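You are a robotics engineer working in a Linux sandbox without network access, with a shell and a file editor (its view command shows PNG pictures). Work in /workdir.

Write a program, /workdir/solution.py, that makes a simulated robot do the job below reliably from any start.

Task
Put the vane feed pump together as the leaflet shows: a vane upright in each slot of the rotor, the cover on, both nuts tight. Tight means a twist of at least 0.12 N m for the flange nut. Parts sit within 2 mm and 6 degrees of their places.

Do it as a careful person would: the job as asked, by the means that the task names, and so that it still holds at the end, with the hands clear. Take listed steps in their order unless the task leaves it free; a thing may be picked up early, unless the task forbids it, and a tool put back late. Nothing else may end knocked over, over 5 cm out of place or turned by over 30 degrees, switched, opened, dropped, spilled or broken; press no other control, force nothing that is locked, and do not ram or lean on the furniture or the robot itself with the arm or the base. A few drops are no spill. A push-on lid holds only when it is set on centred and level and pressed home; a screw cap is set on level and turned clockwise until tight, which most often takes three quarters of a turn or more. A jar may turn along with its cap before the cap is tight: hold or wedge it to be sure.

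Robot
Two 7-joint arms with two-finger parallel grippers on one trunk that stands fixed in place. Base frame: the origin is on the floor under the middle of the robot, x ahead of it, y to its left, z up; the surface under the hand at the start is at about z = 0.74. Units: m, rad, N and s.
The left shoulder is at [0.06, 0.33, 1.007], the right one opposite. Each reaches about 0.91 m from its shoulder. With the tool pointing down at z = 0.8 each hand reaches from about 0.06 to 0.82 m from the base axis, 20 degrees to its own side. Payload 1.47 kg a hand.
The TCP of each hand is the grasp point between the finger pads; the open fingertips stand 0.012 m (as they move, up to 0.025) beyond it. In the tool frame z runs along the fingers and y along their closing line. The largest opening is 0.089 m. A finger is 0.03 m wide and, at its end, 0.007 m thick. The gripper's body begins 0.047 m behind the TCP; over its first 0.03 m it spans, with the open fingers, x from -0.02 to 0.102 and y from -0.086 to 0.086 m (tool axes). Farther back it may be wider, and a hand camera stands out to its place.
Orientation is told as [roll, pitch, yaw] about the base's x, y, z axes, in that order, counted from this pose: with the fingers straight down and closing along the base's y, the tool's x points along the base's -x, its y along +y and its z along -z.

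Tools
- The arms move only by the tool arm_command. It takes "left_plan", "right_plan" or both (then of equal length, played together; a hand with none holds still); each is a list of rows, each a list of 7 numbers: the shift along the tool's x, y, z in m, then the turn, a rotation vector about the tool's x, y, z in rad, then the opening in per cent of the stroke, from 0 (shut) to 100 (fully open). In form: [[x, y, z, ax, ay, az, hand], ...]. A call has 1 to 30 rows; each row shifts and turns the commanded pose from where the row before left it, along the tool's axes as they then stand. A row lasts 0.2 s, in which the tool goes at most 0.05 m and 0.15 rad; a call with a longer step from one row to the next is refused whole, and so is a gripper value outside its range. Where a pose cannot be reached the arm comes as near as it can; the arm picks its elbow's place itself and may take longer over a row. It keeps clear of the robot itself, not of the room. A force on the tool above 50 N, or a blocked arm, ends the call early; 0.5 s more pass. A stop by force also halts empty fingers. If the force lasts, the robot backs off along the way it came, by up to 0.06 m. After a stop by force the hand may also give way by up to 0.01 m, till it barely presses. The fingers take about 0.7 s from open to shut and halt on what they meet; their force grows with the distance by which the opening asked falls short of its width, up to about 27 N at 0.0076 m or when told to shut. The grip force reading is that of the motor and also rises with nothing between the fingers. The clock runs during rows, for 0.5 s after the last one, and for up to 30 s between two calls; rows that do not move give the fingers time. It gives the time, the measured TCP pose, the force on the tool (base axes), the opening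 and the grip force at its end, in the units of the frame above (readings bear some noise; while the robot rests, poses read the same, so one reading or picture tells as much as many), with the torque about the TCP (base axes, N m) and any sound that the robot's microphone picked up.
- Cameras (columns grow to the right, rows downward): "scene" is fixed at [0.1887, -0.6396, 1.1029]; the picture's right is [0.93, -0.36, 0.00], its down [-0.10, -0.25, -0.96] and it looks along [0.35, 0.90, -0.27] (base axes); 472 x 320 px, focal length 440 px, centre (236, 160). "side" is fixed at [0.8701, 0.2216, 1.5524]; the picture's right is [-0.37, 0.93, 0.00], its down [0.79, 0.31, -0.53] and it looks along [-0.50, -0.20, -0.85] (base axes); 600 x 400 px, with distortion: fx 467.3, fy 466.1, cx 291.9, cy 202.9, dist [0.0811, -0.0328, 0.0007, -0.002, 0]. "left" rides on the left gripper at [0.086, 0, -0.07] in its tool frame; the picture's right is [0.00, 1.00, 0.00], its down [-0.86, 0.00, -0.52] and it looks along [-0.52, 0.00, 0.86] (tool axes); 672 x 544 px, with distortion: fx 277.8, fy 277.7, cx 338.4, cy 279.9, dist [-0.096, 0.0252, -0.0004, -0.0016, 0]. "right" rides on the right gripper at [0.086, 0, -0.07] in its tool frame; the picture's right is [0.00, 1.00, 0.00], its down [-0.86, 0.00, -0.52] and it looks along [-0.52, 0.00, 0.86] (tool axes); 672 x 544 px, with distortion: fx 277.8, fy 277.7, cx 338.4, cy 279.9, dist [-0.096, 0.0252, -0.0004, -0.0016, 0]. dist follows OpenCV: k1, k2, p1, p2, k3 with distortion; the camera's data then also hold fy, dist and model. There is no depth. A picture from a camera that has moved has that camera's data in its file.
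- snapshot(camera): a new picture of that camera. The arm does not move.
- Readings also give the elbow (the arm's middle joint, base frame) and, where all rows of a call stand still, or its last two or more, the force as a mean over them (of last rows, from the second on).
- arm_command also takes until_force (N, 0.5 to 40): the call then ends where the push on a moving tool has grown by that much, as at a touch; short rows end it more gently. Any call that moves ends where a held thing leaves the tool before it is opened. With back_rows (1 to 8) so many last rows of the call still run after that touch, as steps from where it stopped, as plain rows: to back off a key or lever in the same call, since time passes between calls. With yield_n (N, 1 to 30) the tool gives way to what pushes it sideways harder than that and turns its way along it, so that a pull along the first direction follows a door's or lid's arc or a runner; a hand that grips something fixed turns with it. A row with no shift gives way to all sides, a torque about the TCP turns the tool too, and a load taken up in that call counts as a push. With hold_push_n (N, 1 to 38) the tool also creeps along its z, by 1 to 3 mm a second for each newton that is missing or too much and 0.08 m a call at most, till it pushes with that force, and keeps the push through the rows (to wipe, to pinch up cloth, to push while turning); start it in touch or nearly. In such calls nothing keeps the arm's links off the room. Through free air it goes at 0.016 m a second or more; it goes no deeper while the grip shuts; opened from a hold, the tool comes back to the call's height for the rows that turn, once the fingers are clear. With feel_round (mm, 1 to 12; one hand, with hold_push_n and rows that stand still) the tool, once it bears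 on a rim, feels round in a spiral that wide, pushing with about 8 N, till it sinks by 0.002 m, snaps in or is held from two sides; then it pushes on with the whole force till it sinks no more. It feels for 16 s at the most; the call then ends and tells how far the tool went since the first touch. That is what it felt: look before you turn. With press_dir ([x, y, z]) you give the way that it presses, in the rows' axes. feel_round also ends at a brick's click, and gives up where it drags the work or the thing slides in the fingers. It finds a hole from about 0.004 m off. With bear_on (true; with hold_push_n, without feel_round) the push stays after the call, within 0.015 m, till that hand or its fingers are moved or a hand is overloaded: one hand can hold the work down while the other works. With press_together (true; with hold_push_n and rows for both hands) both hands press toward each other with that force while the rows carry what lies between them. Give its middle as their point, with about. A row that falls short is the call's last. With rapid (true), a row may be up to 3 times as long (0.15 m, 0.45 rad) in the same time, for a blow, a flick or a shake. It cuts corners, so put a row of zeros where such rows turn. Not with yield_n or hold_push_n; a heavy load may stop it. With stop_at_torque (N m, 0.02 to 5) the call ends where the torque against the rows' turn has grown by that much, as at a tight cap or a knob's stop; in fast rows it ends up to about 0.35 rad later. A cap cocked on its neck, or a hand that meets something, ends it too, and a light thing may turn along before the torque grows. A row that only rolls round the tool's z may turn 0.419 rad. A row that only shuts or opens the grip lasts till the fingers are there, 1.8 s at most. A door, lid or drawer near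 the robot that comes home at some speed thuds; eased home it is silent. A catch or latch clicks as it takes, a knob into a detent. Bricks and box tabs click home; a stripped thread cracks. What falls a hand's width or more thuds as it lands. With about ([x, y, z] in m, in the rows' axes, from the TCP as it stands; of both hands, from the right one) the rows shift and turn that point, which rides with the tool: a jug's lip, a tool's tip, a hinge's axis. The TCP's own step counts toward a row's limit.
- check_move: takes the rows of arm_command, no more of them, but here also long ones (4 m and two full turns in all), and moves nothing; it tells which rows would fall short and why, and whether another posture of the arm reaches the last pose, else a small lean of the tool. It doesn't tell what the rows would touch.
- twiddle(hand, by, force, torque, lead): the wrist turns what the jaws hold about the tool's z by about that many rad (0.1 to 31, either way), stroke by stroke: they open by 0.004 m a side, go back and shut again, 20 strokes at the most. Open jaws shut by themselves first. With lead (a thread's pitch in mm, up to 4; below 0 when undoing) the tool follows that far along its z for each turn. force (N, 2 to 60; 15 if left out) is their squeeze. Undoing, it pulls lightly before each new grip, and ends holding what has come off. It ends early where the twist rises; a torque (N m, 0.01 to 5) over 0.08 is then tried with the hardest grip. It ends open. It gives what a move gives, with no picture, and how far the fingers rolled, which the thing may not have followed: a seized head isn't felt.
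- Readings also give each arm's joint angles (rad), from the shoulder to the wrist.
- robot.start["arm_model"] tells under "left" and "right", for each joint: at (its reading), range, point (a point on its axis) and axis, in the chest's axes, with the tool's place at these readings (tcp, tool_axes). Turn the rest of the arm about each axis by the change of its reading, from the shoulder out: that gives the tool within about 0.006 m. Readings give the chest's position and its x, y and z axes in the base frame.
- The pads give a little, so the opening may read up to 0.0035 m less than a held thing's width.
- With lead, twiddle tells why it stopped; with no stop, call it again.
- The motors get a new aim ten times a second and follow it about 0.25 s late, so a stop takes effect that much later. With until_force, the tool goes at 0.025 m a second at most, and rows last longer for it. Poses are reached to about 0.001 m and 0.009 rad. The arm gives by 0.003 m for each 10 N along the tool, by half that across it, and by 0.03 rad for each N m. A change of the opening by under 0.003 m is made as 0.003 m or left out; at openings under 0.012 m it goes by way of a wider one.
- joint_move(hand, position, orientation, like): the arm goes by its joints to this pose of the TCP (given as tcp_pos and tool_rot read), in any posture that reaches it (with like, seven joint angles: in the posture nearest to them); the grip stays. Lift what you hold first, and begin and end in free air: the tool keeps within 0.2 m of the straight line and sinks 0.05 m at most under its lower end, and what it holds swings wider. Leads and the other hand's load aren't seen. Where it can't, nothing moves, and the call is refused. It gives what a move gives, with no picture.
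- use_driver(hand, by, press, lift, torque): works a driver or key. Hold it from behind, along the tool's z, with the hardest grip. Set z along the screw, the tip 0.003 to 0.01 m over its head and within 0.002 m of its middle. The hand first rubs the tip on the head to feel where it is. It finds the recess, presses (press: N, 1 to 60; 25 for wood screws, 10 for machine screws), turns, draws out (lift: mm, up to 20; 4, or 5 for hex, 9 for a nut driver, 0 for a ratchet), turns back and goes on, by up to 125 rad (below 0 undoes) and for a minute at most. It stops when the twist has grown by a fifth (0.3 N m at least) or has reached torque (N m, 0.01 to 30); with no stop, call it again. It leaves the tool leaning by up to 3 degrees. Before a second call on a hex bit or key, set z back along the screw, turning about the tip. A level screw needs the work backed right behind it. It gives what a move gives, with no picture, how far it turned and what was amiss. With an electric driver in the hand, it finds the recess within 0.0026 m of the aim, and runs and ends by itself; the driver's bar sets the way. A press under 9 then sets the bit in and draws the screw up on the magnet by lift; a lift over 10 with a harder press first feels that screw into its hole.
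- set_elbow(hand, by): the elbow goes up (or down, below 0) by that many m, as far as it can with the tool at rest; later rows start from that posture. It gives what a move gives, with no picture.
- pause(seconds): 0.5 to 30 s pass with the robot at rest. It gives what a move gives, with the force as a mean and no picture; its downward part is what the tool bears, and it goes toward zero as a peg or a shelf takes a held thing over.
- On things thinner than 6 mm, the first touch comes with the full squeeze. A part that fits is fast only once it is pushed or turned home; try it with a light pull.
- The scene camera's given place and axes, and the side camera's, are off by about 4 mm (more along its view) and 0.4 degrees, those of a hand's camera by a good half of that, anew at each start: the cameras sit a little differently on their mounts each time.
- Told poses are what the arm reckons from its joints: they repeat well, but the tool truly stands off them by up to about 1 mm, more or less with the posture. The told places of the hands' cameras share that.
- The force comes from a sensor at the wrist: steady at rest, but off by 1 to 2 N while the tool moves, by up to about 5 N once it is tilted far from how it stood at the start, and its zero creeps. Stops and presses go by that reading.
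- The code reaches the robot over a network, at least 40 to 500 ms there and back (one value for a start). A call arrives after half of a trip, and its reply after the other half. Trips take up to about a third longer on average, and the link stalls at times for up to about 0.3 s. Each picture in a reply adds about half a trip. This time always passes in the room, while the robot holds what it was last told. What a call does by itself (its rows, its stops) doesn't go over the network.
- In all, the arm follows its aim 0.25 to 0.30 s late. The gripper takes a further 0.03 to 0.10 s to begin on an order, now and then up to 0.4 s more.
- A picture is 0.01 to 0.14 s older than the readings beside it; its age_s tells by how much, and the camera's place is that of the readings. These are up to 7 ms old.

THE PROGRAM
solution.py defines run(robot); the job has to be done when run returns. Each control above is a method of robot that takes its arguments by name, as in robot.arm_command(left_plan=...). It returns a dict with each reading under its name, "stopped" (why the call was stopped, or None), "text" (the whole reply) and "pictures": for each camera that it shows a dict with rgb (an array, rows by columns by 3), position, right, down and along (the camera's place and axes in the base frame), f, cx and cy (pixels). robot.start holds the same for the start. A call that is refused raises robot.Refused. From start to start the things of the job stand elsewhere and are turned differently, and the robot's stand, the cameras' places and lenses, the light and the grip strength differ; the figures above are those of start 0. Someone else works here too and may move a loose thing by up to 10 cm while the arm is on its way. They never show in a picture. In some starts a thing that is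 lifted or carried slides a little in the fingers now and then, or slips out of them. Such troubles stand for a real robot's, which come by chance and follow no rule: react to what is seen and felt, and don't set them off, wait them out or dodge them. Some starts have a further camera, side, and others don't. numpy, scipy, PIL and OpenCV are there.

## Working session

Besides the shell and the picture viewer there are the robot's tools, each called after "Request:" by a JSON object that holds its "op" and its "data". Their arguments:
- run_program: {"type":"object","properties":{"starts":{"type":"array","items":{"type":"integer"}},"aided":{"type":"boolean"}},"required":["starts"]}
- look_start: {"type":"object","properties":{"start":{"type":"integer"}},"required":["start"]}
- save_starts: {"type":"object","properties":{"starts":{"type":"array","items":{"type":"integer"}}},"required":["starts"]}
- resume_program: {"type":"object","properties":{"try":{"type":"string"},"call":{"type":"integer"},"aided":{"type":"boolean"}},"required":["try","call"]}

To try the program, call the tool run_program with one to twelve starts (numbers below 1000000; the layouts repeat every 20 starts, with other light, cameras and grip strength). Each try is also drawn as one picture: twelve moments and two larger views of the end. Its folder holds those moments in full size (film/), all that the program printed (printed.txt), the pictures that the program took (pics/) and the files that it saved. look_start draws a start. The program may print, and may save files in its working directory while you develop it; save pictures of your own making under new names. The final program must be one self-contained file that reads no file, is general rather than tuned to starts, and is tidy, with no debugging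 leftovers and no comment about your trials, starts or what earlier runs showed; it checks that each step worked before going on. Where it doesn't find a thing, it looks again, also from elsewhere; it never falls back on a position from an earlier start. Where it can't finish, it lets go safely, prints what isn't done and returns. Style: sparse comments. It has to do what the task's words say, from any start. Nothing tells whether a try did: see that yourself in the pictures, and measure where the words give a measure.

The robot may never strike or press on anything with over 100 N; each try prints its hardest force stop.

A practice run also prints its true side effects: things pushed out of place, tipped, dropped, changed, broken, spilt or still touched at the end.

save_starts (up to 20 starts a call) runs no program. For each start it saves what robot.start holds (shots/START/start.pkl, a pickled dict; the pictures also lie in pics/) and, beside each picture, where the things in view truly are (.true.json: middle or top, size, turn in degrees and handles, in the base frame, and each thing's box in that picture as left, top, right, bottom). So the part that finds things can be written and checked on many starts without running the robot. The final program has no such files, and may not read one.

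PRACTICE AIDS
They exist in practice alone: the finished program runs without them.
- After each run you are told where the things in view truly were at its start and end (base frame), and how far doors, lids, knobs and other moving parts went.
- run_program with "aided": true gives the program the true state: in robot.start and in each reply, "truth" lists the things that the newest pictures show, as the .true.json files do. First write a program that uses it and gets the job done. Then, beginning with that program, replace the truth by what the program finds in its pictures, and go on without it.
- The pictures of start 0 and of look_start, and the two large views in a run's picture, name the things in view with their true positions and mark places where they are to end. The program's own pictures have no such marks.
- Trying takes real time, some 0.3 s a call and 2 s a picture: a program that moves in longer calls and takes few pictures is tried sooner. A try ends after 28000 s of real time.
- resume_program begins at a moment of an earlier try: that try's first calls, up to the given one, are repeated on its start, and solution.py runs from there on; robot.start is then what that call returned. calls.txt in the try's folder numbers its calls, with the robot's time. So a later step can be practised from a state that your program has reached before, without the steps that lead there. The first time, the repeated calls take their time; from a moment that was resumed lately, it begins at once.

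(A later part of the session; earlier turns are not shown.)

```bash
cd /workdir/dev; cat src/40_arm.py src/50_bench.py
```

```text
# ---------------------------------------------------------------- arms

TRAVEL_Z = HOUSING_Z + 82 * MM
SWING_Z = HOUSING_Z + 0.17
WRIST = 0.247
TORQUE, PITCH = 0.2, 1.25 * MM


class Arm:
    def __init__(self, robot, hand):
        self.robot, self.hand = robot, hand
        self.side = 1 if hand == "left" else -1
        start = robot.start
        chest = Pose(start["chest position"], np.array(start["chest axes"]).T)
        self.shoulder = chest @ start["arm_model"][hand]["point"][0]
        self.mount, self.bias, self.wood = CAMERA, np.zeros(3), np.zeros(3)
        self.opening = self.asked = 100.0
        self.parked, self.load = False, None
        self.read(start)
        self.aim = self.pose

    def read(self, reply):
        rot = Rotation.from_euler("xyz", reply[self.hand + "_tool_rot"]).as_matrix() @ TOOL_DOWN
        self.pose = Pose(reply[self.hand + "_tcp_pos"] + self.bias, rot)
        self.width = reply[self.hand + "_width"]
        note("", end="") or setattr(self, "force", np.array(reply[self.hand + "_wrist_force"]))
        self.joints = np.array(reply[self.hand + "_joint angles"])
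        self.halted = bool(reply["stopped"]) or "stopped in row" in reply["text"]

    def shift_frame(self, shift):
        self.bias = self.bias + shift
        self.pose, self.aim = self.pose.moved(*shift), self.aim.moved(*shift)

    def bearing(self, pos):
        return math.atan2(pos[1] - self.shoulder[1], pos[0] - self.shoulder[0])

    def roll(self, pose, near=PI):
        """The last joint's angle for a pose, roughly: 0 and 2 pi lie at its two stops."""
        level = turn(*-swing(-UP, pose.rot[:, 2])) @ pose.rot @ TOOL_DOWN
        roll = self.side * (math.atan2(level[1, 0], level[0, 0]) - self.bearing(pose.pos))
        return near + (roll - near + PI) % (2 * PI) - PI

    @property
    def twist(self):
        """How far the first joint has wandered from the line of the arm."""
        return abs(self.joints[0] + self.side * self.bearing(self.pose.pos))

    def upright(self, pos, roll):
        return pointing_down(pos, self.bearing(pos) + self.side * roll)

    def stretch(self, pose):
        """Distance from the shoulder to the wrist."""
        axis = pose.rot[:, 2]
        span = pose.pos - WRIST * axis - self.shoulder
        return np.linalg.norm(span - 0.076 * unit(span - (span @ axis) * axis))

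    def slew(self, pose):
        """How far a level tool points away from the line of the arm, positive across the body."""
        heading = math.atan2(pose.rot[1, 2], pose.rot[0, 2])
        return -self.side * ((heading - self.bearing(pose.pos) + PI) % (2 * PI) - PI)

    def effort(self, pose):
        """A cost for the posture that this pose needs; infinite if it is out of reach."""
        lean, stretch, roll = PI - pose.tilt, self.stretch(pose), abs(self.roll(pose) - PI)
        if lean > 1.2:
            slew = abs(self.slew(pose))
            cost, able = 4 * abs(slew - 0.9), 0.6 < slew < 1.25
        else:
            cramped = apart(pose @ (0, 0, -WRIST), self.shoulder) < 0.22
            cost, able = 0.15 * roll, lean < 0.95 and roll < PI - 0.25 - 1.3 * lean and not cramped
        return cost + 25 * max(stretch - 0.57, 0) if able and stretch < 0.638 else np.inf

    def line(self, start, goal, step, near):
        """Poses from start to goal, turning the way that keeps the last joint off its stops."""
        rolls = np.array([self.roll(start, near), self.roll(goal)])
        yaws = np.array([self.bearing(start.pos), self.bearing(goal.pos)]) + self.side * rolls
        leans = swing(-UP, start.rot[:, 2]), swing(-UP, goal.rot[:, 2])
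        angle = abs(yaws[1] - yaws[0]) + np.linalg.norm(leans[1] - leans[0])
        n = max(1, math.ceil(max(np.linalg.norm(goal.pos - start.pos) / step, angle / 0.145)))
        return [Pose(start.pos + f * (goal.pos - start.pos),
                     turn(*(leans[0] + f * (leans[1] - leans[0])))
                     @ turn(z=yaws[0] + f * (yaws[1] - yaws[0])) @ TOOL_DOWN)
                for f in np.arange(1, n + 1) / n]

    def path(self, goals, step):
        poses, near = [self.aim], self.joints[6] + PI
        for goal in goals:
            if len(poses) > 1:
                poses.append(poses[-1])
            poses += self.line(poses[-1], goal, step, near)
            near = PI
        return poses

    def rows(self, poses):
        steps = [a.inv() @ b for a, b in zip(poses, poses[1:])]
        return [[*map(float, s.pos), *map(float, rotvec(s.rot)), self.opening] for s in steps]

    def command(self, poses, **options):
        self.asked = self.opening
        self.read(self.robot.arm_command(**{self.hand + "_plan": self.rows(poses)}, **options))
        self.track(poses[-1])

    def track(self, aim):
        """Keep the notion of the commanded pose in step with the readings, and mind what is held."""
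        off = aim.inv() @ self.pose
        self.aim = Pose(self.pose.pos if self.halted or np.linalg.norm(off.pos) > 2.5 * MM else aim.pos,
                        self.pose.rot if np.linalg.norm(rotvec(off.rot)) > 0.02 else aim.rot)
        if self.load and not self.holds(self.load):
            self.load = None
            raise Slip

    def holds(self, width):
        return 0.55 * width - MM < self.width < width + 2.5 * MM

    def at(self, pose):
        return np.abs(departure(pose, self.pose) * (1, 1, 1, 0.08, 0.08, 0.08)).max() < 5 * MM

    def move(self, *goals, step=0.04, rest=0, **options):
        """Go through the goals; False if the move was stopped on the way."""
        self.parked = False
        poses = self.path(goals, step)
        poses = [self.aim] * (self.opening != self.asked) + poses + [poses[-1]] * rest
        for i in range(0, len(poses) - 1, 30):
            self.command(poses[i:i + 31], **options)
            if self.halted:
                return False
        return True

    def travel(self, goal):
        """Go to the goal by way of a height that clears the pump; True if the hand got there."""
        def raised(pose):
            return [Pose((*pose.pos[:2], height), pose.rot)] * bool(pose.pos[2] < height - 8 * MM)

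        for again in (False, True):
            if goal.tilt > 2 and (again or (self.twist > 1.1 and not self.load)):
                self.straighten()
            height = TRAVEL_Z + 35 * MM * max(math.sin(p.tilt) for p in (self.aim, goal)) ** 2
            over = (raised(goal) + [goal])[0]
            self.move(*raised(self.aim), over, rest=2, step=0.025 if self.load else 0.04)
            if over is not goal and self.at(over) and not self.move(goal, rest=2, step=0.01, until_force=12):
                note("  TRAVEL touched", self.pose.pos / MM, self.force)
                return False
            if self.at(goal):
                return True
            note("  TRAVEL short", self.hand, goal.pos / MM, dd(goal, self.pose), self.joints)
        return False

    def rise(self, ahead=0.0):
        """Go straight up to the travelling height, or ahead by so much once clear of the loose parts."""
        self.move(self.aim.moved(z=10 * MM), step=5 * MM)
        top = Pose((*self.aim.pos[:2], max(self.aim.pos[2] + 20 * MM, TRAVEL_Z)), self.aim.rot)
        self.move(*[self.aim.moved(z=40 * MM)] * bool(ahead), top.moved(x=ahead))

    def creep(self, goal, force=5, step=3 * MM):
        """Go slowly to the goal or to a touch; False at a touch."""
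        return self.move(goal, step=step, until_force=force)

    def descend(self, goal, height):
        """Come straight down on the goal, taking out at this height what the arm strays sideways."""
        if not self.creep(goal.moved(z=height + 3 * MM)):
            return False
        goal = goal.moved(*(goal.pos - self.pose.pos) * (0.8, 0.8, 0))
        return self.move(goal.moved(z=height), goal, step=3 * MM, until_force=5)

    def feel(self):
        self.command([self.aim] * 3, hold_push_n=10, feel_round=3)
        self.aim = Pose(self.pose.pos, self.aim.rot)

    def repose(self, pose, like):
        """Change over to the posture nearest to these joint angles, high above the bench."""
        angles = Rotation.from_matrix(pose.rot @ TOOL_DOWN).as_euler("xyz")
        try:
            self.read(self.robot.joint_move(hand=self.hand, position=(pose.pos - self.bias).tolist(),
                                            orientation=angles.tolist(), like=[float(q) for q in like]))
        except self.robot.Refused:
            note("  REFUSED", self.hand, self.joints, np.array(like), str(__import__("sys").exc_info()[1])[:100])
            return False
        note("  repose", self.hand, self.joints, self.halted)
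        self.aim = self.pose
        self.track(self.pose)
        return not self.halted

    def turn_level(self, pose):
        """Bring the tool level above the pose, with the wrist on top so that the forearm stays high."""
        way, azimuth = np.sign(self.slew(pose)), -self.side * self.bearing(pose.pos)
        like = [azimuth + 0.3 * way, 1.0, -0.8 * way, 2.0, 2.3 * way, 1.95, -2.5 * way]
        high = Pose((*pose.pos[:2], SWING_Z), pose.rot)
        for roll in (PI, PI - way):
            if self.travel(self.upright(high.pos, roll)) and self.repose(high.turned(y=-0.05), like):
                return self.joints[5] > 0.3
            self.turn_down()
        return False

    def turn_down(self, roll=PI):
        """Bring the tool to point down, in the arm's plainest posture."""
        pose = self.upright((*self.aim.pos[:2], SWING_Z), roll)
        if abs(self.aim.pos[2] - SWING_Z) > 5 * MM:
            self.move(Pose(pose.pos, self.aim.rot))
        if not self.repose(pose, [-self.side * self.bearing(pose.pos), 0.2, 0.0, 1.7, 0.0, 1.4, roll - PI]):
            self.move(pose)

    def straighten(self):
        """Untwist the arm, at the distance where its upper arm stands upright and the hand swings least."""
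        note("  straighten", self.hand, self.joints)
        roll = float(np.clip(self.roll(self.aim, self.joints[6] + PI), 0.8, 2 * PI - 0.8))
        spot = self.shoulder[:2] + (0.36, -0.2 * self.side)
        self.move(Pose((*self.aim.pos[:2], max(self.aim.pos[2], SWING_Z)), self.aim.rot),
                  self.upright((*spot, SWING_Z), roll))
        self.turn_down(roll)

    def twiddle(self, by):
        """Turn the nut between the fingers; tells why that stopped, if it did."""
        reply = self.robot.twiddle(hand=self.hand, by=float(by), force=15, torque=TORQUE,
                                   lead=math.copysign(PITCH / MM, by))
        self.read(reply)
        self.open(self.width)
        self.aim, self.asked = self.pose, self.opening
        note("  twiddle", by, reply.get("fingers rolled"), reply.get("strokes"), reply["stopped"], self.force)
        return reply["stopped"] or ""

    def open(self, width):
        """Ask for this opening from the next move on."""
        self.opening, self.load = float(np.clip(100 * width / STROKE, 0, 100)), None

    def grip(self, width):
        self.open(width)
        self.command([self.aim] * 3)

    def look(self):
        return View(self.robot.snapshot(camera=self.hand)["pictures"][self.hand], self)

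    def park(self):
        if not self.parked:
            roll = float(np.clip(self.joints[6] + PI, 0.8, 2 * PI - 0.8))
            self.travel(self.upright(self.shoulder + (0.27, 0.03 * self.side, 0.03), roll))
            self.parked = True


# ---------------------------------------------------------------- the bench

KIT = {COVER: 1, RING: 1, ROTOR: 1, NUT: 2, VANE: 4}
SURE, CLEAR = 0.55, 0.72

# Camera places from the housing (y toward the arm's own side), the TCP's height over it, and the tool's yaw.
STATIONS = [(-0.15, 0.14, 0.12, 0.3), (-0.11, 0.0, 0.08, 0.3), (0.0, -0.08, 0.08, 1.57),
            (0.09, 0.0, 0.08, 3.14), (0.09, 0.15, 0.12, 3.14)]
FAR_STATIONS = [(0.05, 0.27, 0.17, 2.6), (0.0, 0.08, 0.15, 1.57), (-0.1, 0.27, 0.17, 1.2), (-0.2, 0.05, 0.17, 0.6)]


class Bench:
    """Where the housing, the board and the parts are, in a frame that both arms are registered to."""

    def __init__(self, robot):
        self.robot = robot
        self.arms = [Arm(robot, hand) for hand in ("right", "left")]
        self.housing = self.board = self.clutter = self.searchable = None
        self.loose, self.fitted, self.mishaps, self.phantoms = [], [], [], []

    @property
    def fixed(self):
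        return [self.housing, Body(PLATE, self.housing.pose)] + self.fitted

    def bodies(self, but=None):
        return [body for body in self.fixed + self.loose if body is not but]

    def fitted_part(self, shape):
        return next(body for body in self.fitted if body.shape is shape)

    def use(self, arm):
        for other in self.arms:
            if other is not arm:
                other.park()

    def posture_cost(self, arm, tool):
        """The effort of a pose and of the way to it, raised where a move has failed before."""
        history = sum((1 + (who is arm)) * (0.7 + 2 * (np.linalg.norm(old.rot - tool.rot) < 0.5))
                      for who, old in self.mishaps if apart(old.pos, tool.pos) < 20 * MM)
        return history + max(arm.effort(tool), arm.effort(tool.moved(z=max(0.02, TRAVEL_Z - tool.pos[2]))))

    def hand_for(self, pos):
        """The better arm for pointing down at this place, with the other one out of its way, and its pose there."""
        arm, tool = min(((arm, arm.upright(pos, PI)) for arm in self.arms),
                        key=lambda choice: self.posture_cost(*choice) + 0.7 * choice[0].parked)
        self.use(arm)
        return arm, tool

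    def look_from(self, arm, xy, z, yaw):
        """A picture with the camera above xy, or as near to that as the arm can."""
        pose = pointing_down((*xy, z), yaw).along(x=-CAMERA.pos[0])
        reach = np.clip(apart(pose.pos, arm.shoulder), 0.25, 0.69)
        pose.pos[:2] = arm.shoulder[:2] + reach * unit(pose.pos[:2] - arm.shoulder[:2])
        self.use(arm)
        arm.open(STROKE)
        arm.travel(arm.upright(pose.pos, np.clip(arm.roll(pose), 0.4, 2 * PI - 0.4)))
        return arm.look()

    def tour(self, arm, stations):
        if abs(arm.joints[6] + PI - stations[-1][3]) < abs(arm.joints[6] + PI - stations[0][3]):
            stations = stations[::-1]
        return [self.look_from(arm, self.housing.pos[:2] + (x, y * arm.side), HOUSING_Z + z, yaw * arm.side)
                for x, y, z, yaw in stations]

    def find_housing(self):
        self.housing = find_housing([View(self.robot.start["pictures"][arm.hand], arm) for arm in self.arms])
        for arm, x, y in itertools.product(self.arms, (0.4, 0.55), (0.0, 0.2)):
            if self.housing.support > SURE:
                return
            self.housing = find_housing([self.look_from(arm, (x, y * arm.side), HOUSING_Z + 0.2, 0.4 * arm.side)])
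        if self.housing.support < SURE:
            raise Trouble("the housing is not to be found")

    def register(self, arm, views):
        """Calibrate the arm's camera, and shift the arm's frame so that it has the housing where the bench has."""
        calibrate(arm, views)
        pose = search(HOUSING, self.housing.pose, lattice(8 * MM, MM, (-4 * MM, 0, 4 * MM)), views)[1]
        flips = [refine(HOUSING, pose.turned(z=flip), views, (), LEVEL) for flip in (0, PI)]
        housing = calibrate(arm, views, clearest(flips).pose, (3, 2, 1.5))
        if housing.support < SURE:
            raise Trouble("the housing cannot be measured")
        if self.board is None:
            self.housing = Body(HOUSING, Pose((*housing.pos[:2], HOUSING_Z), level(housing.pose.rot)))
        arm.shift_frame(self.housing.pos - housing.pos)
        if self.board is None:
            self.board = find_board(self.housing.pose, views, self.fixed)
        arm.wood = wood_colour(views, self.board, self.fixed)

    def explore(self):
        self.find_housing()
        views = []
        for arm in self.arms:
            own = self.tour(arm, STATIONS)
            self.register(arm, own)
            views += own
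        colours = colour_map(views, TABLE_Z + 3 * MM, self.fixed)
        self.clutter, things = clutter_map(colours, self.board)
        near = ndimage.distance_transform_edt(floor_map(self.board) < BOARD_Z - MM) * GRID.cell < 0.16
        self.searchable = near & ~ndimage.binary_dilation(things, iterations=3)
        self.spot(views)

    def missing(self, shape):
        return KIT[shape] - sum(body.shape is shape for body in self.loose + self.fitted)

    def seats(self, shape):
        """The free places of a kind of part in the pump, if it is that part's turn."""
        housing = self.housing.pose
        middle = housing.along(z=STACK / 2 - BORE_DEPTH)
        if shape not in STEPS[len(self.fitted):][:1]:
            places = []
        elif shape is VANE:
            slots = [self.fitted_part(ROTOR).pose.turned(z=k * PI / 2) for k in range(4)]
            places = [s.along(x=(14.2 if s.rot[:, 0] @ housing.rot[:, 0] > 0.7 else 14.7) * MM) for s in slots]
        elif shape is NUT:
            places = [housing.along(y=side * STUD_Y, z=NUT_SEAT) for side in (1, -1)]
        else:
            places = [{RING: middle, ROTOR: middle.along(x=SHAFT_X), COVER: housing.along(z=COVER_GAP)}[shape]]
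        return [p for p in places if all(apart(p.pos, b.pos) > 8 * MM for b in self.fitted if b.shape is shape)]

    def best_fit(self, shape, poses, views, slack):
        """The part as it shows best, starting from these poses, with less support for what speaks against it."""
        others, big = self.bodies(), shape not in SMALL
        solids = others + [Body(BOARD, self.board)]
        bare = views if slack is IN_SEAT else [beside_edges(view, solids) for view in views]
        shifts = lattice(0 if slack is IN_SEAT else (10 if big else 5) * MM, MM)
        tried = sorted((search(shape, pose, shifts, bare[:3], others) for pose in poses), key=lambda t: -t[0])[:60]
        tried.sort(key=lambda t: t[0] * (3 * overlap(Body(shape, t[1]), solids) - 1))
        parts = [refine(shape, pose, bare, others, slack, (5, 4) * big + (3, 2, 2, 1.5)) for _, pose in tried[:6]]
        for part in parts:
            edge_on = big and all(abs(unit(view.camera.pos - part.pos) @ part.pose.rot[:, 2]) < 0.15 for view in views)
            missed = sum(np.linalg.norm(part.pos - pos) < 4 * MM for pos in self.phantoms)
            part.support -= (3 * overlap(part, solids) + lack_of_bronze(part, views, others)
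                             + 0.2 * edge_on + 0.1 * (len(views) == 1) + 0.08 * missed)
            part.leaning = slack in (LEANING, COCKED)
        return clearest(parts)

    def fit_part(self, shape, xy, views):
        """The likeliest of the poses that a part can have at this place."""
        heights = self.heights(ceiling=CARD)
        views = best_views(views, np.array([*xy, heights[FINE.index(xy)] + 7 * MM]), self.bodies(), 4)
        flat, leaning = resting_poses(shape, xy, heights)
        home, stuck = seated_poses(shape, [seat for seat in self.seats(shape) if apart(seat.pos, xy) < shape.radius])
        best, margin = Body(shape, Pose()), 0.1 if shape in SMALL else 0.02
        for poses, slack, lead in ((home, IN_SEAT, 0), (flat, STANDING, 0.1 * bool(home)), (stuck, COCKED, margin),
                                   (leaning, LEANING, margin)):
            if views and poses and best.support < CLEAR:
                part = self.best_fit(shape, poses, views, slack)
                note("     ", len(poses), part.pos / MM, round(math.degrees(part.pose.tilt)), part.support)
                best = part if part.support > best.support + lead else best
        return best

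    def suspects(self, shape, views):
        """The places where these views suggest a part of this kind."""
        for look in LOOKS[shape]:
            scores = blob_scores(views, self.heights(ceiling=CARD), self.bodies(), look) * self.searchable
            yield from GRID.peaks(scores, 12 * MM, 0.25, self.missing(shape) + 2)
        yield from (seat.pos[:2] for seat in self.seats(shape))

    def spot(self, views):
        """Look in these views for the parts whose places are not known."""
        for shape in filter(self.missing, KIT):
            doubtful = []
            for xy in self.suspects(shape, views):
                note("    try", NAMES[shape], xy / MM)
                part = self.fit_part(shape, xy, views)
                (self.accept if part.support > SURE + 0.07 else doubtful.append)(part)
                if not self.missing(shape):
                    break
            for part in sorted(doubtful, key=lambda part: -part.support):
                self.accept(part)

    def accept(self, part):
        known = any(body.shape is part.shape and apart(body.pos, part.pos) < 7 * MM for body in self.loose)
        if part.support > SURE and self.missing(part.shape) and not known:
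            self.loose.append(part)
            note("  spot", NAMES[part.shape], part.pos / MM, math.degrees(part.pose.tilt), part.support, part.leaning)

    def find(self, shape):
        """The loose parts of this kind; if none is known, look round till one is."""
        views = []
        for stations, arm in itertools.product((STATIONS, FAR_STATIONS), sorted(self.arms, key=lambda a: a.parked)):
            if not any(part.shape is shape for part in self.loose):
                views += self.tour(arm, stations)
                self.review(views)
        return [part for part in self.loose if part.shape is shape]

    def locate(self, part, views):
        """Measure a part anew; False if the last view does not show it as it was taken to lie."""
        others, slack = self.bodies(part), LEANING if part.leaning else FLAT
        pose = resting(part.shape, part.pose.rot, part.pos[:2], part.floor)
        starts = [pose, search(part.shape, pose, lattice(3 * MM, MM), views[-1:], others)[1]]
        seen = clearest(refine(part.shape, start, views[-1:], others, slack, (3, 2, 2, 1.5)) for start in starts)
        if seen.support < 0.5:
            note("  not there", dd(part.pose, seen.pose), seen.support)
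            self.loose.remove(part)
            self.phantoms.append(part.pos)
            self.review(views[-1:])
            return False
        if len(views) > 1:
            both = clearest(refine(part.shape, start, views, others, slack, (3, 2, 1.5)) for start in starts)
            seen = both if both.support > seen.support - 0.17 else seen
        note("  locate", dd(part.pose, seen.pose), seen.support)
        part.pose = seen.pose
        if part.leaning and part.shape in SMALL:
            self.loose.remove(part)
            anew = self.fit_part(part.shape, part.pos[:2], views)
            self.loose.append(anew if anew.support > SURE and not anew.leaning else part)
        return part in self.loose

    def review(self, views):
        """Forget the loose parts that these views show to be gone, and look for them anew."""
        for part in list(self.loose):
            seeing = best_views(views, part.pos, self.bodies(part), 3)
            if seeing and refine(part.shape, part.pose, seeing, self.bodies(part), KNOWN).support < 0.42:
                note("  gone", NAMES[part.shape], part.pos / MM)
                self.loose.remove(part)
        self.spot(views)

    def seen_change(self, body, guess, view, held, slack):
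        """The small shift with which this view shows a fixed body; the guess, if it does not show it well."""
        others = [other for other in self.fixed if other is not body and other.shape is not PLATE] + [held]
        seen = refine(body.shape, guess @ body.pose, [view], others, slack, (3, 2, 2, 1.5))
        note("  seen", dd(guess @ body.pose, seen.pose), seen.support)
        return seen.pose @ body.pose.inv() if seen.support > 0.45 else guess

    def heights(self, but=None, ceiling=np.inf):
        """The top of everything on the bench, seen from above, with the clutter round it cut off at the ceiling."""
        solid = np.zeros(FINE.size, np.float32)
        for top, slab, _ in slabs_upward([Body(BOARD, self.board)] + self.bodies(but)):
            FINE.paint(solid, slab, top)
        clutter = np.minimum(self.clutter, ceiling)[GRID.index(FINE.points(0))]
        return np.maximum(solid, TABLE_Z + clutter, dtype=np.float32)
```

```bash
cd /workdir/dev; cat src/60_plan.py
```

```text
# ---------------------------------------------------------------- grasps

def stance(part):
    """The frame that grips refer to: the part's own, squared up if it is small and lies on its side."""
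    pose = part.pose
    if not (part.lying and part.shape in SMALL):
        return pose
    axis = unit(pose.rot[:, 2] * (1, 1, 0))
    across = np.cross(UP, axis)
    wide = part.shape is VANE and abs(pose.rot[2, 1]) > abs(pose.rot[2, 0])
    return Pose(pose.pos, np.c_[across, UP, axis] if wide else np.c_[-UP, across, axis])


class Grip:
    """A way to hold a part: the tool's pose in the part's frame, before (pose) and after (hold) it shuts.

    The hand comes from the z of facing, closes along its y and leans by pitch about that line.
    The given point of the part (along the axes of facing) lies at side across the pads and at depth from
    their tips, all in mm. A part that is met askew turns square to the pads.
    """

    def __init__(self, width, facing, point, side, depth, pitch=0.0, skew=0.0, cost=0.0):
        self.width, self.span, self.cost = width * MM, (width + 10 * abs(skew)) * MM, cost
        self.way, rot = facing[:, 2], facing @ TOOL_DOWN @ turn(y=pitch)
        self.hold = Pose(facing @ point * MM - rot @ (side * MM, 0, fingertip(self.width) - depth * MM), rot)
        self.pose = Pose(rot=turn(*self.way * skew)) @ self.hold


SKEWS = [(0, 0), (-0.24, 2.8), (0.24, 2.8)]


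def grips_from_above(shape, pitches=(0.0,)):
    """Grips on the upper end of an upright part; each table lists choices with their costs."""
    spins = {RING: [(54, a, 0) for a in range(0, 360, 15)],
             ROTOR: [(38.6, a + b, 1.0 * (b > 0)) for a in range(0, 360, 90) for b in (0, 25, 45, 65)],
             VANE: [(6, 0, 0), (6, 180, 0), (11, 90, 3), (11, 270, 3)],
             COVER: [(22, a, 0) for a in range(0, 360, 60)],
             NUT: [(14, a, 0) for a in range(0, 360, 60)]}[shape]
    depths = {RING: [(7.5, 0), (5.5, 1)], ROTOR: [(7, 0), (5, 1)], VANE: [(7.5, 0), (6, 0.5), (4.5, 1.5)],
              COVER: [(11, 0), (8, 1)], NUT: [(7, 0), (5, 1.5)]}[shape]
    sides = {VANE: [(4, 0), (9, 0.3), (-4, 0.5), (-9, 0.8), (13, 2), (-13, 2.5)],
             NUT: [(0, 0), (7, 0.7), (-7, 1), (11, 2), (-11, 2.3), (13, 4), (-13, 4.3)]}.get(shape, [(0, 0)])
    if any(pitches):
        sides = [(0, 0), (10, 1), (-10, 1)]
    top = (0, 0, {COVER: 28.3, NUT: 6}.get(shape, 9))
    choices = itertools.product(spins, depths, sides, SKEWS if shape is NUT else SKEWS[:1], pitches)
    return [Grip(width, turn(z=math.radians(spin)), top, side, depth, pitch, skew, a + b + c + d + 4 * abs(pitch))
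            for (width, spin, a), (depth, b), (side, c), (skew, d), pitch in choices]


def facings(part, quarters):
    """Frames over an overturned part, the first with x toward its foot; each with the part's extent along its axes."""
    rot = stance(part).rot
    first = rot.T @ turn(z=math.atan2(-rot[1, 2], -rot[0, 2]))
    frames = [first @ turn(z=k * PI / 2) for k in quarters]
    return [(facing, np.ptp(part.shape.corners @ facing, axis=0) / MM) for facing in frames]


def grips_as_it_lies(part, quarters, sides):
    """Grips from above on an overturned part."""
    return [Grip(width, facing, (0, 0, 0), side, min(height / 2 - 1.3, 6), 0, skew, a + b)
            for facing, (_, width, height) in facings(part, quarters) for side, a in sides for skew, b in SKEWS]


def corner_grips(part):
    """Grips with the lowest corner of the leaning pads, for a part that lies in a gutter."""
    choices = itertools.product(facings(part, range(4)), (-0.55, -0.3, 0.3, 0.55), (-3, 0, 3, 6), SKEWS)
    return [Grip(width, facing, (np.sign(pitch) * shift, 0, 1.6 - height / 2), -16 * np.sign(pitch), 0, pitch, skew,
                 4 + 0.3 * abs(shift - 5) + cost)
            for (facing, (_, width, height)), pitch, shift, (skew, cost) in choices]


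def grips_from_beneath():
    """Grips on the cover that lies on its back: across its middle, or on an ear."""
    places = [(67.8, a + b, 0, abs(b) / 25) for a in (90, 270) for b in (0, -25, 25)]
    places += [(25, a, x, 2) for a in (90, 270) for x in (-43.1, 43.1)]
    return [Grip(width, turn(z=math.radians(spin)) @ turn(x=PI), (x, 0, 0), side, depth, cost=a + b + c)
            for width, spin, x, a in places for side, b in ((0, 0), (8, 1), (-8, 1)) for depth, c in ((9, 0), (6, 1))]


@functools.lru_cache(None)
def hand_points(narrow, wide):
    """Points on the hand's outside while it opens from narrow to wide."""
    points = []
    for k, box in enumerate(hand_boxes(narrow, wide)):
        step, pad = (2.5 * MM, 0) if k < 4 else (7 * MM, 2 * MM)
        axes = [np.linspace(a - pad, b + pad, int((b - a) / step) + 2) for a, b in box.reshape(3, 2)]
        block = np.stack(np.meshgrid(*axes, indexing="ij"), -1)
        shell = np.ones(block.shape[:3], bool)
        shell[1:-1, 1:-1, 1:-1] = False
        points.append(block[shell])
    return np.vstack(points)


class Room:
    """How much room the hand has, from a height map grown sideways by several margins (mm)."""
    MARGINS = (1, 2, 3, 5)

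    def __init__(self, heights):
        self.maps = [cv2.dilate(heights, cv2.getStructuringElement(cv2.MORPH_ELLIPSE, (2 * m + 1,) * 2))
                     for m in self.MARGINS]

    def cost(self, tool, narrow, wide, rise=0.0):
        """The cost of having the hand here, and how far it has to stay above, up to rise."""
        points = tool @ hand_points(narrow, wide)
        cells = FINE.index(points)
        overlap = np.array([(heights[cells] - points[:, 2]).max() for heights in self.maps]) + 0.4 * MM
        lift = float(np.clip(overlap[0], 0, rise))
        return (np.inf, 6, 2.5, 1, 0)[int((overlap <= lift + 1e-4).sum())], lift


@dataclasses.dataclass
class Plan:
    """Take the part with this grip, coming with this opening, and let it go lift above the target.

    Once it is taken, held is the part's pose in the tool frame.
    """
    arm: Arm
    part: Body
    grip: Grip
    opening: float
    target: Pose = None
    lift: float = 0.0
    cost: float = np.inf
    held: Pose = None

    @property
    def tool(self):
        return stance(self.part) @ self.grip.pose

    def over(self, height=0.0):
        """The tool backed off from the grip till the fingertips are clear of the part, and this much higher."""
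        tool, way = self.tool, stance(self.part).rot @ self.grip.way
        depth = ((self.part.corners - tool @ (0, 0, fingertip(self.grip.width))) @ way).max()
        return tool.moved(*way * (depth + 8 * MM)).moved(z=height)


def has_room(bench, plan):
    room = Room(bench.heights(but=plan.part))
    return plan.part in bench.loose and room.cost(plan.tool, plan.grip.width, plan.opening, MM)[0] < np.inf


def ways_to_take(bench, room, part, grips):
    frame = stance(part)
    for grip in grips:
        tool = frame @ grip.pose
        postures = [bench.posture_cost(arm, tool) if tool.tilt > 2.2 else np.inf for arm in bench.arms]
        if min(postures) < np.inf:
            crowding, opening = min((room.cost(tool, grip.width, grip.span + gap)[0] + cost, grip.span + gap)
                                    for gap, cost in ((8 * MM, 0), (5 * MM, 1.5)))
            for arm, posture in zip(bench.arms, postures):
                yield Plan(arm, part, grip, opening, cost=crowding + posture + grip.cost + 0.7 * arm.parked)


def plan_move(bench, part, grips, targets, rise=0.0):
    """The best way to take a part to one of the target poses, or None."""
    room, best, least = Room(bench.heights(but=part)), None, np.inf
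    for plan in sorted(ways_to_take(bench, room, part, grips), key=lambda plan: plan.cost):
        arm, grip = plan.arm, plan.grip
        if plan.cost >= least:
            break
        roll = arm.roll(plan.tool)
        for target in targets:
            tool = target @ grip.hold
            way = 0.1 * abs(arm.roll(tool) - roll) + 2 * apart(target.pos, part.pos)
            cost = plan.cost + bench.posture_cost(arm, tool) + way
            if cost < least:
                crowding, lift = room.cost(tool, grip.width, grip.width + 5 * MM, rise)
                if cost + crowding < least:
                    least = cost + crowding
                    best = dataclasses.replace(plan, target=target, lift=lift, cost=least)
    return best


def perches(bench, shape):
    """Places to stand a small part on top of the pump, which is high enough for a level hand."""
    if shape is VANE:
        base, spots = bench.fitted_part(ROTOR).pose, [(13.3, 45 + 90 * k, 9) for k in range(4)]
    else:
        base, spots = bench.housing.pose.along(z=COVER_GAP), [(23.5, a, 14.3) for a in (-30, 0, 30, 150, 180, 210)]
    points = [base @ (turn(z=math.radians(a)) @ (r * MM, 0, z * MM)) for r, a, z in spots]
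    return [resting(shape, rot, point[:2], point[2]) for point in points for rot in spins(360, 10)
            if all(apart(point, body.pos) > 15 * MM for body in bench.loose if body.top > HOUSING_Z)]


def clearings(bench, part, rot):
    """The part, turned about the vertical from rot, at the most open places on the board."""
    space = ndimage.distance_transform_edt(np.abs(bench.heights(but=part) - BOARD_Z) < MM) * FINE.cell
    places = FINE.peaks(space, 25 * MM, min(part.shape.radius + 8 * MM, 0.9 * space.max()), 4)
    return [resting(part.shape, spin @ rot, xy, BOARD_Z) for xy in places for spin in spins(360, 30)]


def plan_fit(bench, part):
    if part.upright:
        ways = spins(360, {RING: 15, ROTOR: 90, NUT: 30}.get(part.shape, 180))
        targets = [seat @ Pose(rot=way) for seat in bench.seats(part.shape) for way in ways]
        rise = {ROTOR: 9 * MM, VANE: 10 * MM}.get(part.shape, 0.0)
        return plan_move(bench, part, grips_from_above(part.shape), targets, rise)


def plan_stand(bench, part):
    """Take a lying part so that one end sticks out beside the pads, and stand it on that end."""
    if not part.lying or part.leaning or part.shape not in SMALL:
        return None
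    sides = [(-13, 0), (-16, 0.5), (-18.5, 2)] if part.shape is VANE else [(-14.5, 0)]
    targets = perches(bench, part.shape)
    plans = [plan_move(bench, part, grips_as_it_lies(part, [0], sides), targets)]
    if part.shape is VANE:
        plans.append(plan_move(bench, part, grips_as_it_lies(part, [2], sides), [t.turned(x=PI) for t in targets]))
    return cheapest(plans)


def plan_topple(bench, part):
    """Take a nut that is on its head with a leaning hand, and put it down leaning the other way, on its side."""
    if part.shape is not NUT or part.upright or part.lying:
        return None
    plans = []
    for (facing, (_, width, _)), way in itertools.product(facings(part, range(4)), (1, -1)):
        grips = [Grip(width, facing, (0, 0, 0), -way * side, depth, 0.5 * way, cost=cost)
                 for side, depth, cost in ((0, 6, 0), (8, 0, 3))]
        rot = part.pose.rot @ turn(*facing[:, 1] * -1.12 * way)
        plans.append(plan_move(bench, part, grips, clearings(bench, part, rot), 10 * MM))
    return cheapest(plans)


def plan_lay(bench, part):
    """Pinch the highest edge of a round part that is on its rim or its back, and lay it over till it falls flat."""
    if part.upright or part.shape in SMALL:
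        return None
    thickness, middle, radius = {RING: (17, 0, 27), ROTOR: (18, 0, 19.1), COVER: (14.3, 7.15, 33.9)}[part.shape]
    way = unit(part.pose.rot[2] * (1, 1, 0))
    grips = [Grip(thickness, np.c_[np.cross(face * UP, way), face * UP, way], (0, face * middle, radius), 0, 13)
             for face in (1, -1)]
    return plan_move(bench, part, grips, clearings(bench, part, turn(*np.cross(way, UP) * 0.75)), 4 * MM)


def plan_shift(bench, part):
    """Take a part out of a tight spot in whatever way it can be held, and put it in the open."""
    if part.upright:
        grips = grips_from_above(part.shape) + grips_from_above(part.shape, (-0.55, -0.3, 0.3, 0.55))
        targets = clearings(bench, part, np.eye(3))
    elif part.shape is COVER:
        grips = grips_from_beneath()
        targets = [pose for pose in clearings(bench, part, turn(y=PI - 0.35)) if pose.rot[0, 2] < -0.2]
    else:
        grips = grips_as_it_lies(part, range(4), [(side, side ** 2 / 80) for side in range(-16, 17, 2)])
        grips += corner_grips(part)
        targets = clearings(bench, part, stance(part).rot)
    return plan_move(bench, part, grips, targets, 4 * MM)


def cheapest(plans):
    return min(filter(None, plans), key=lambda plan: plan.cost, default=None)
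```

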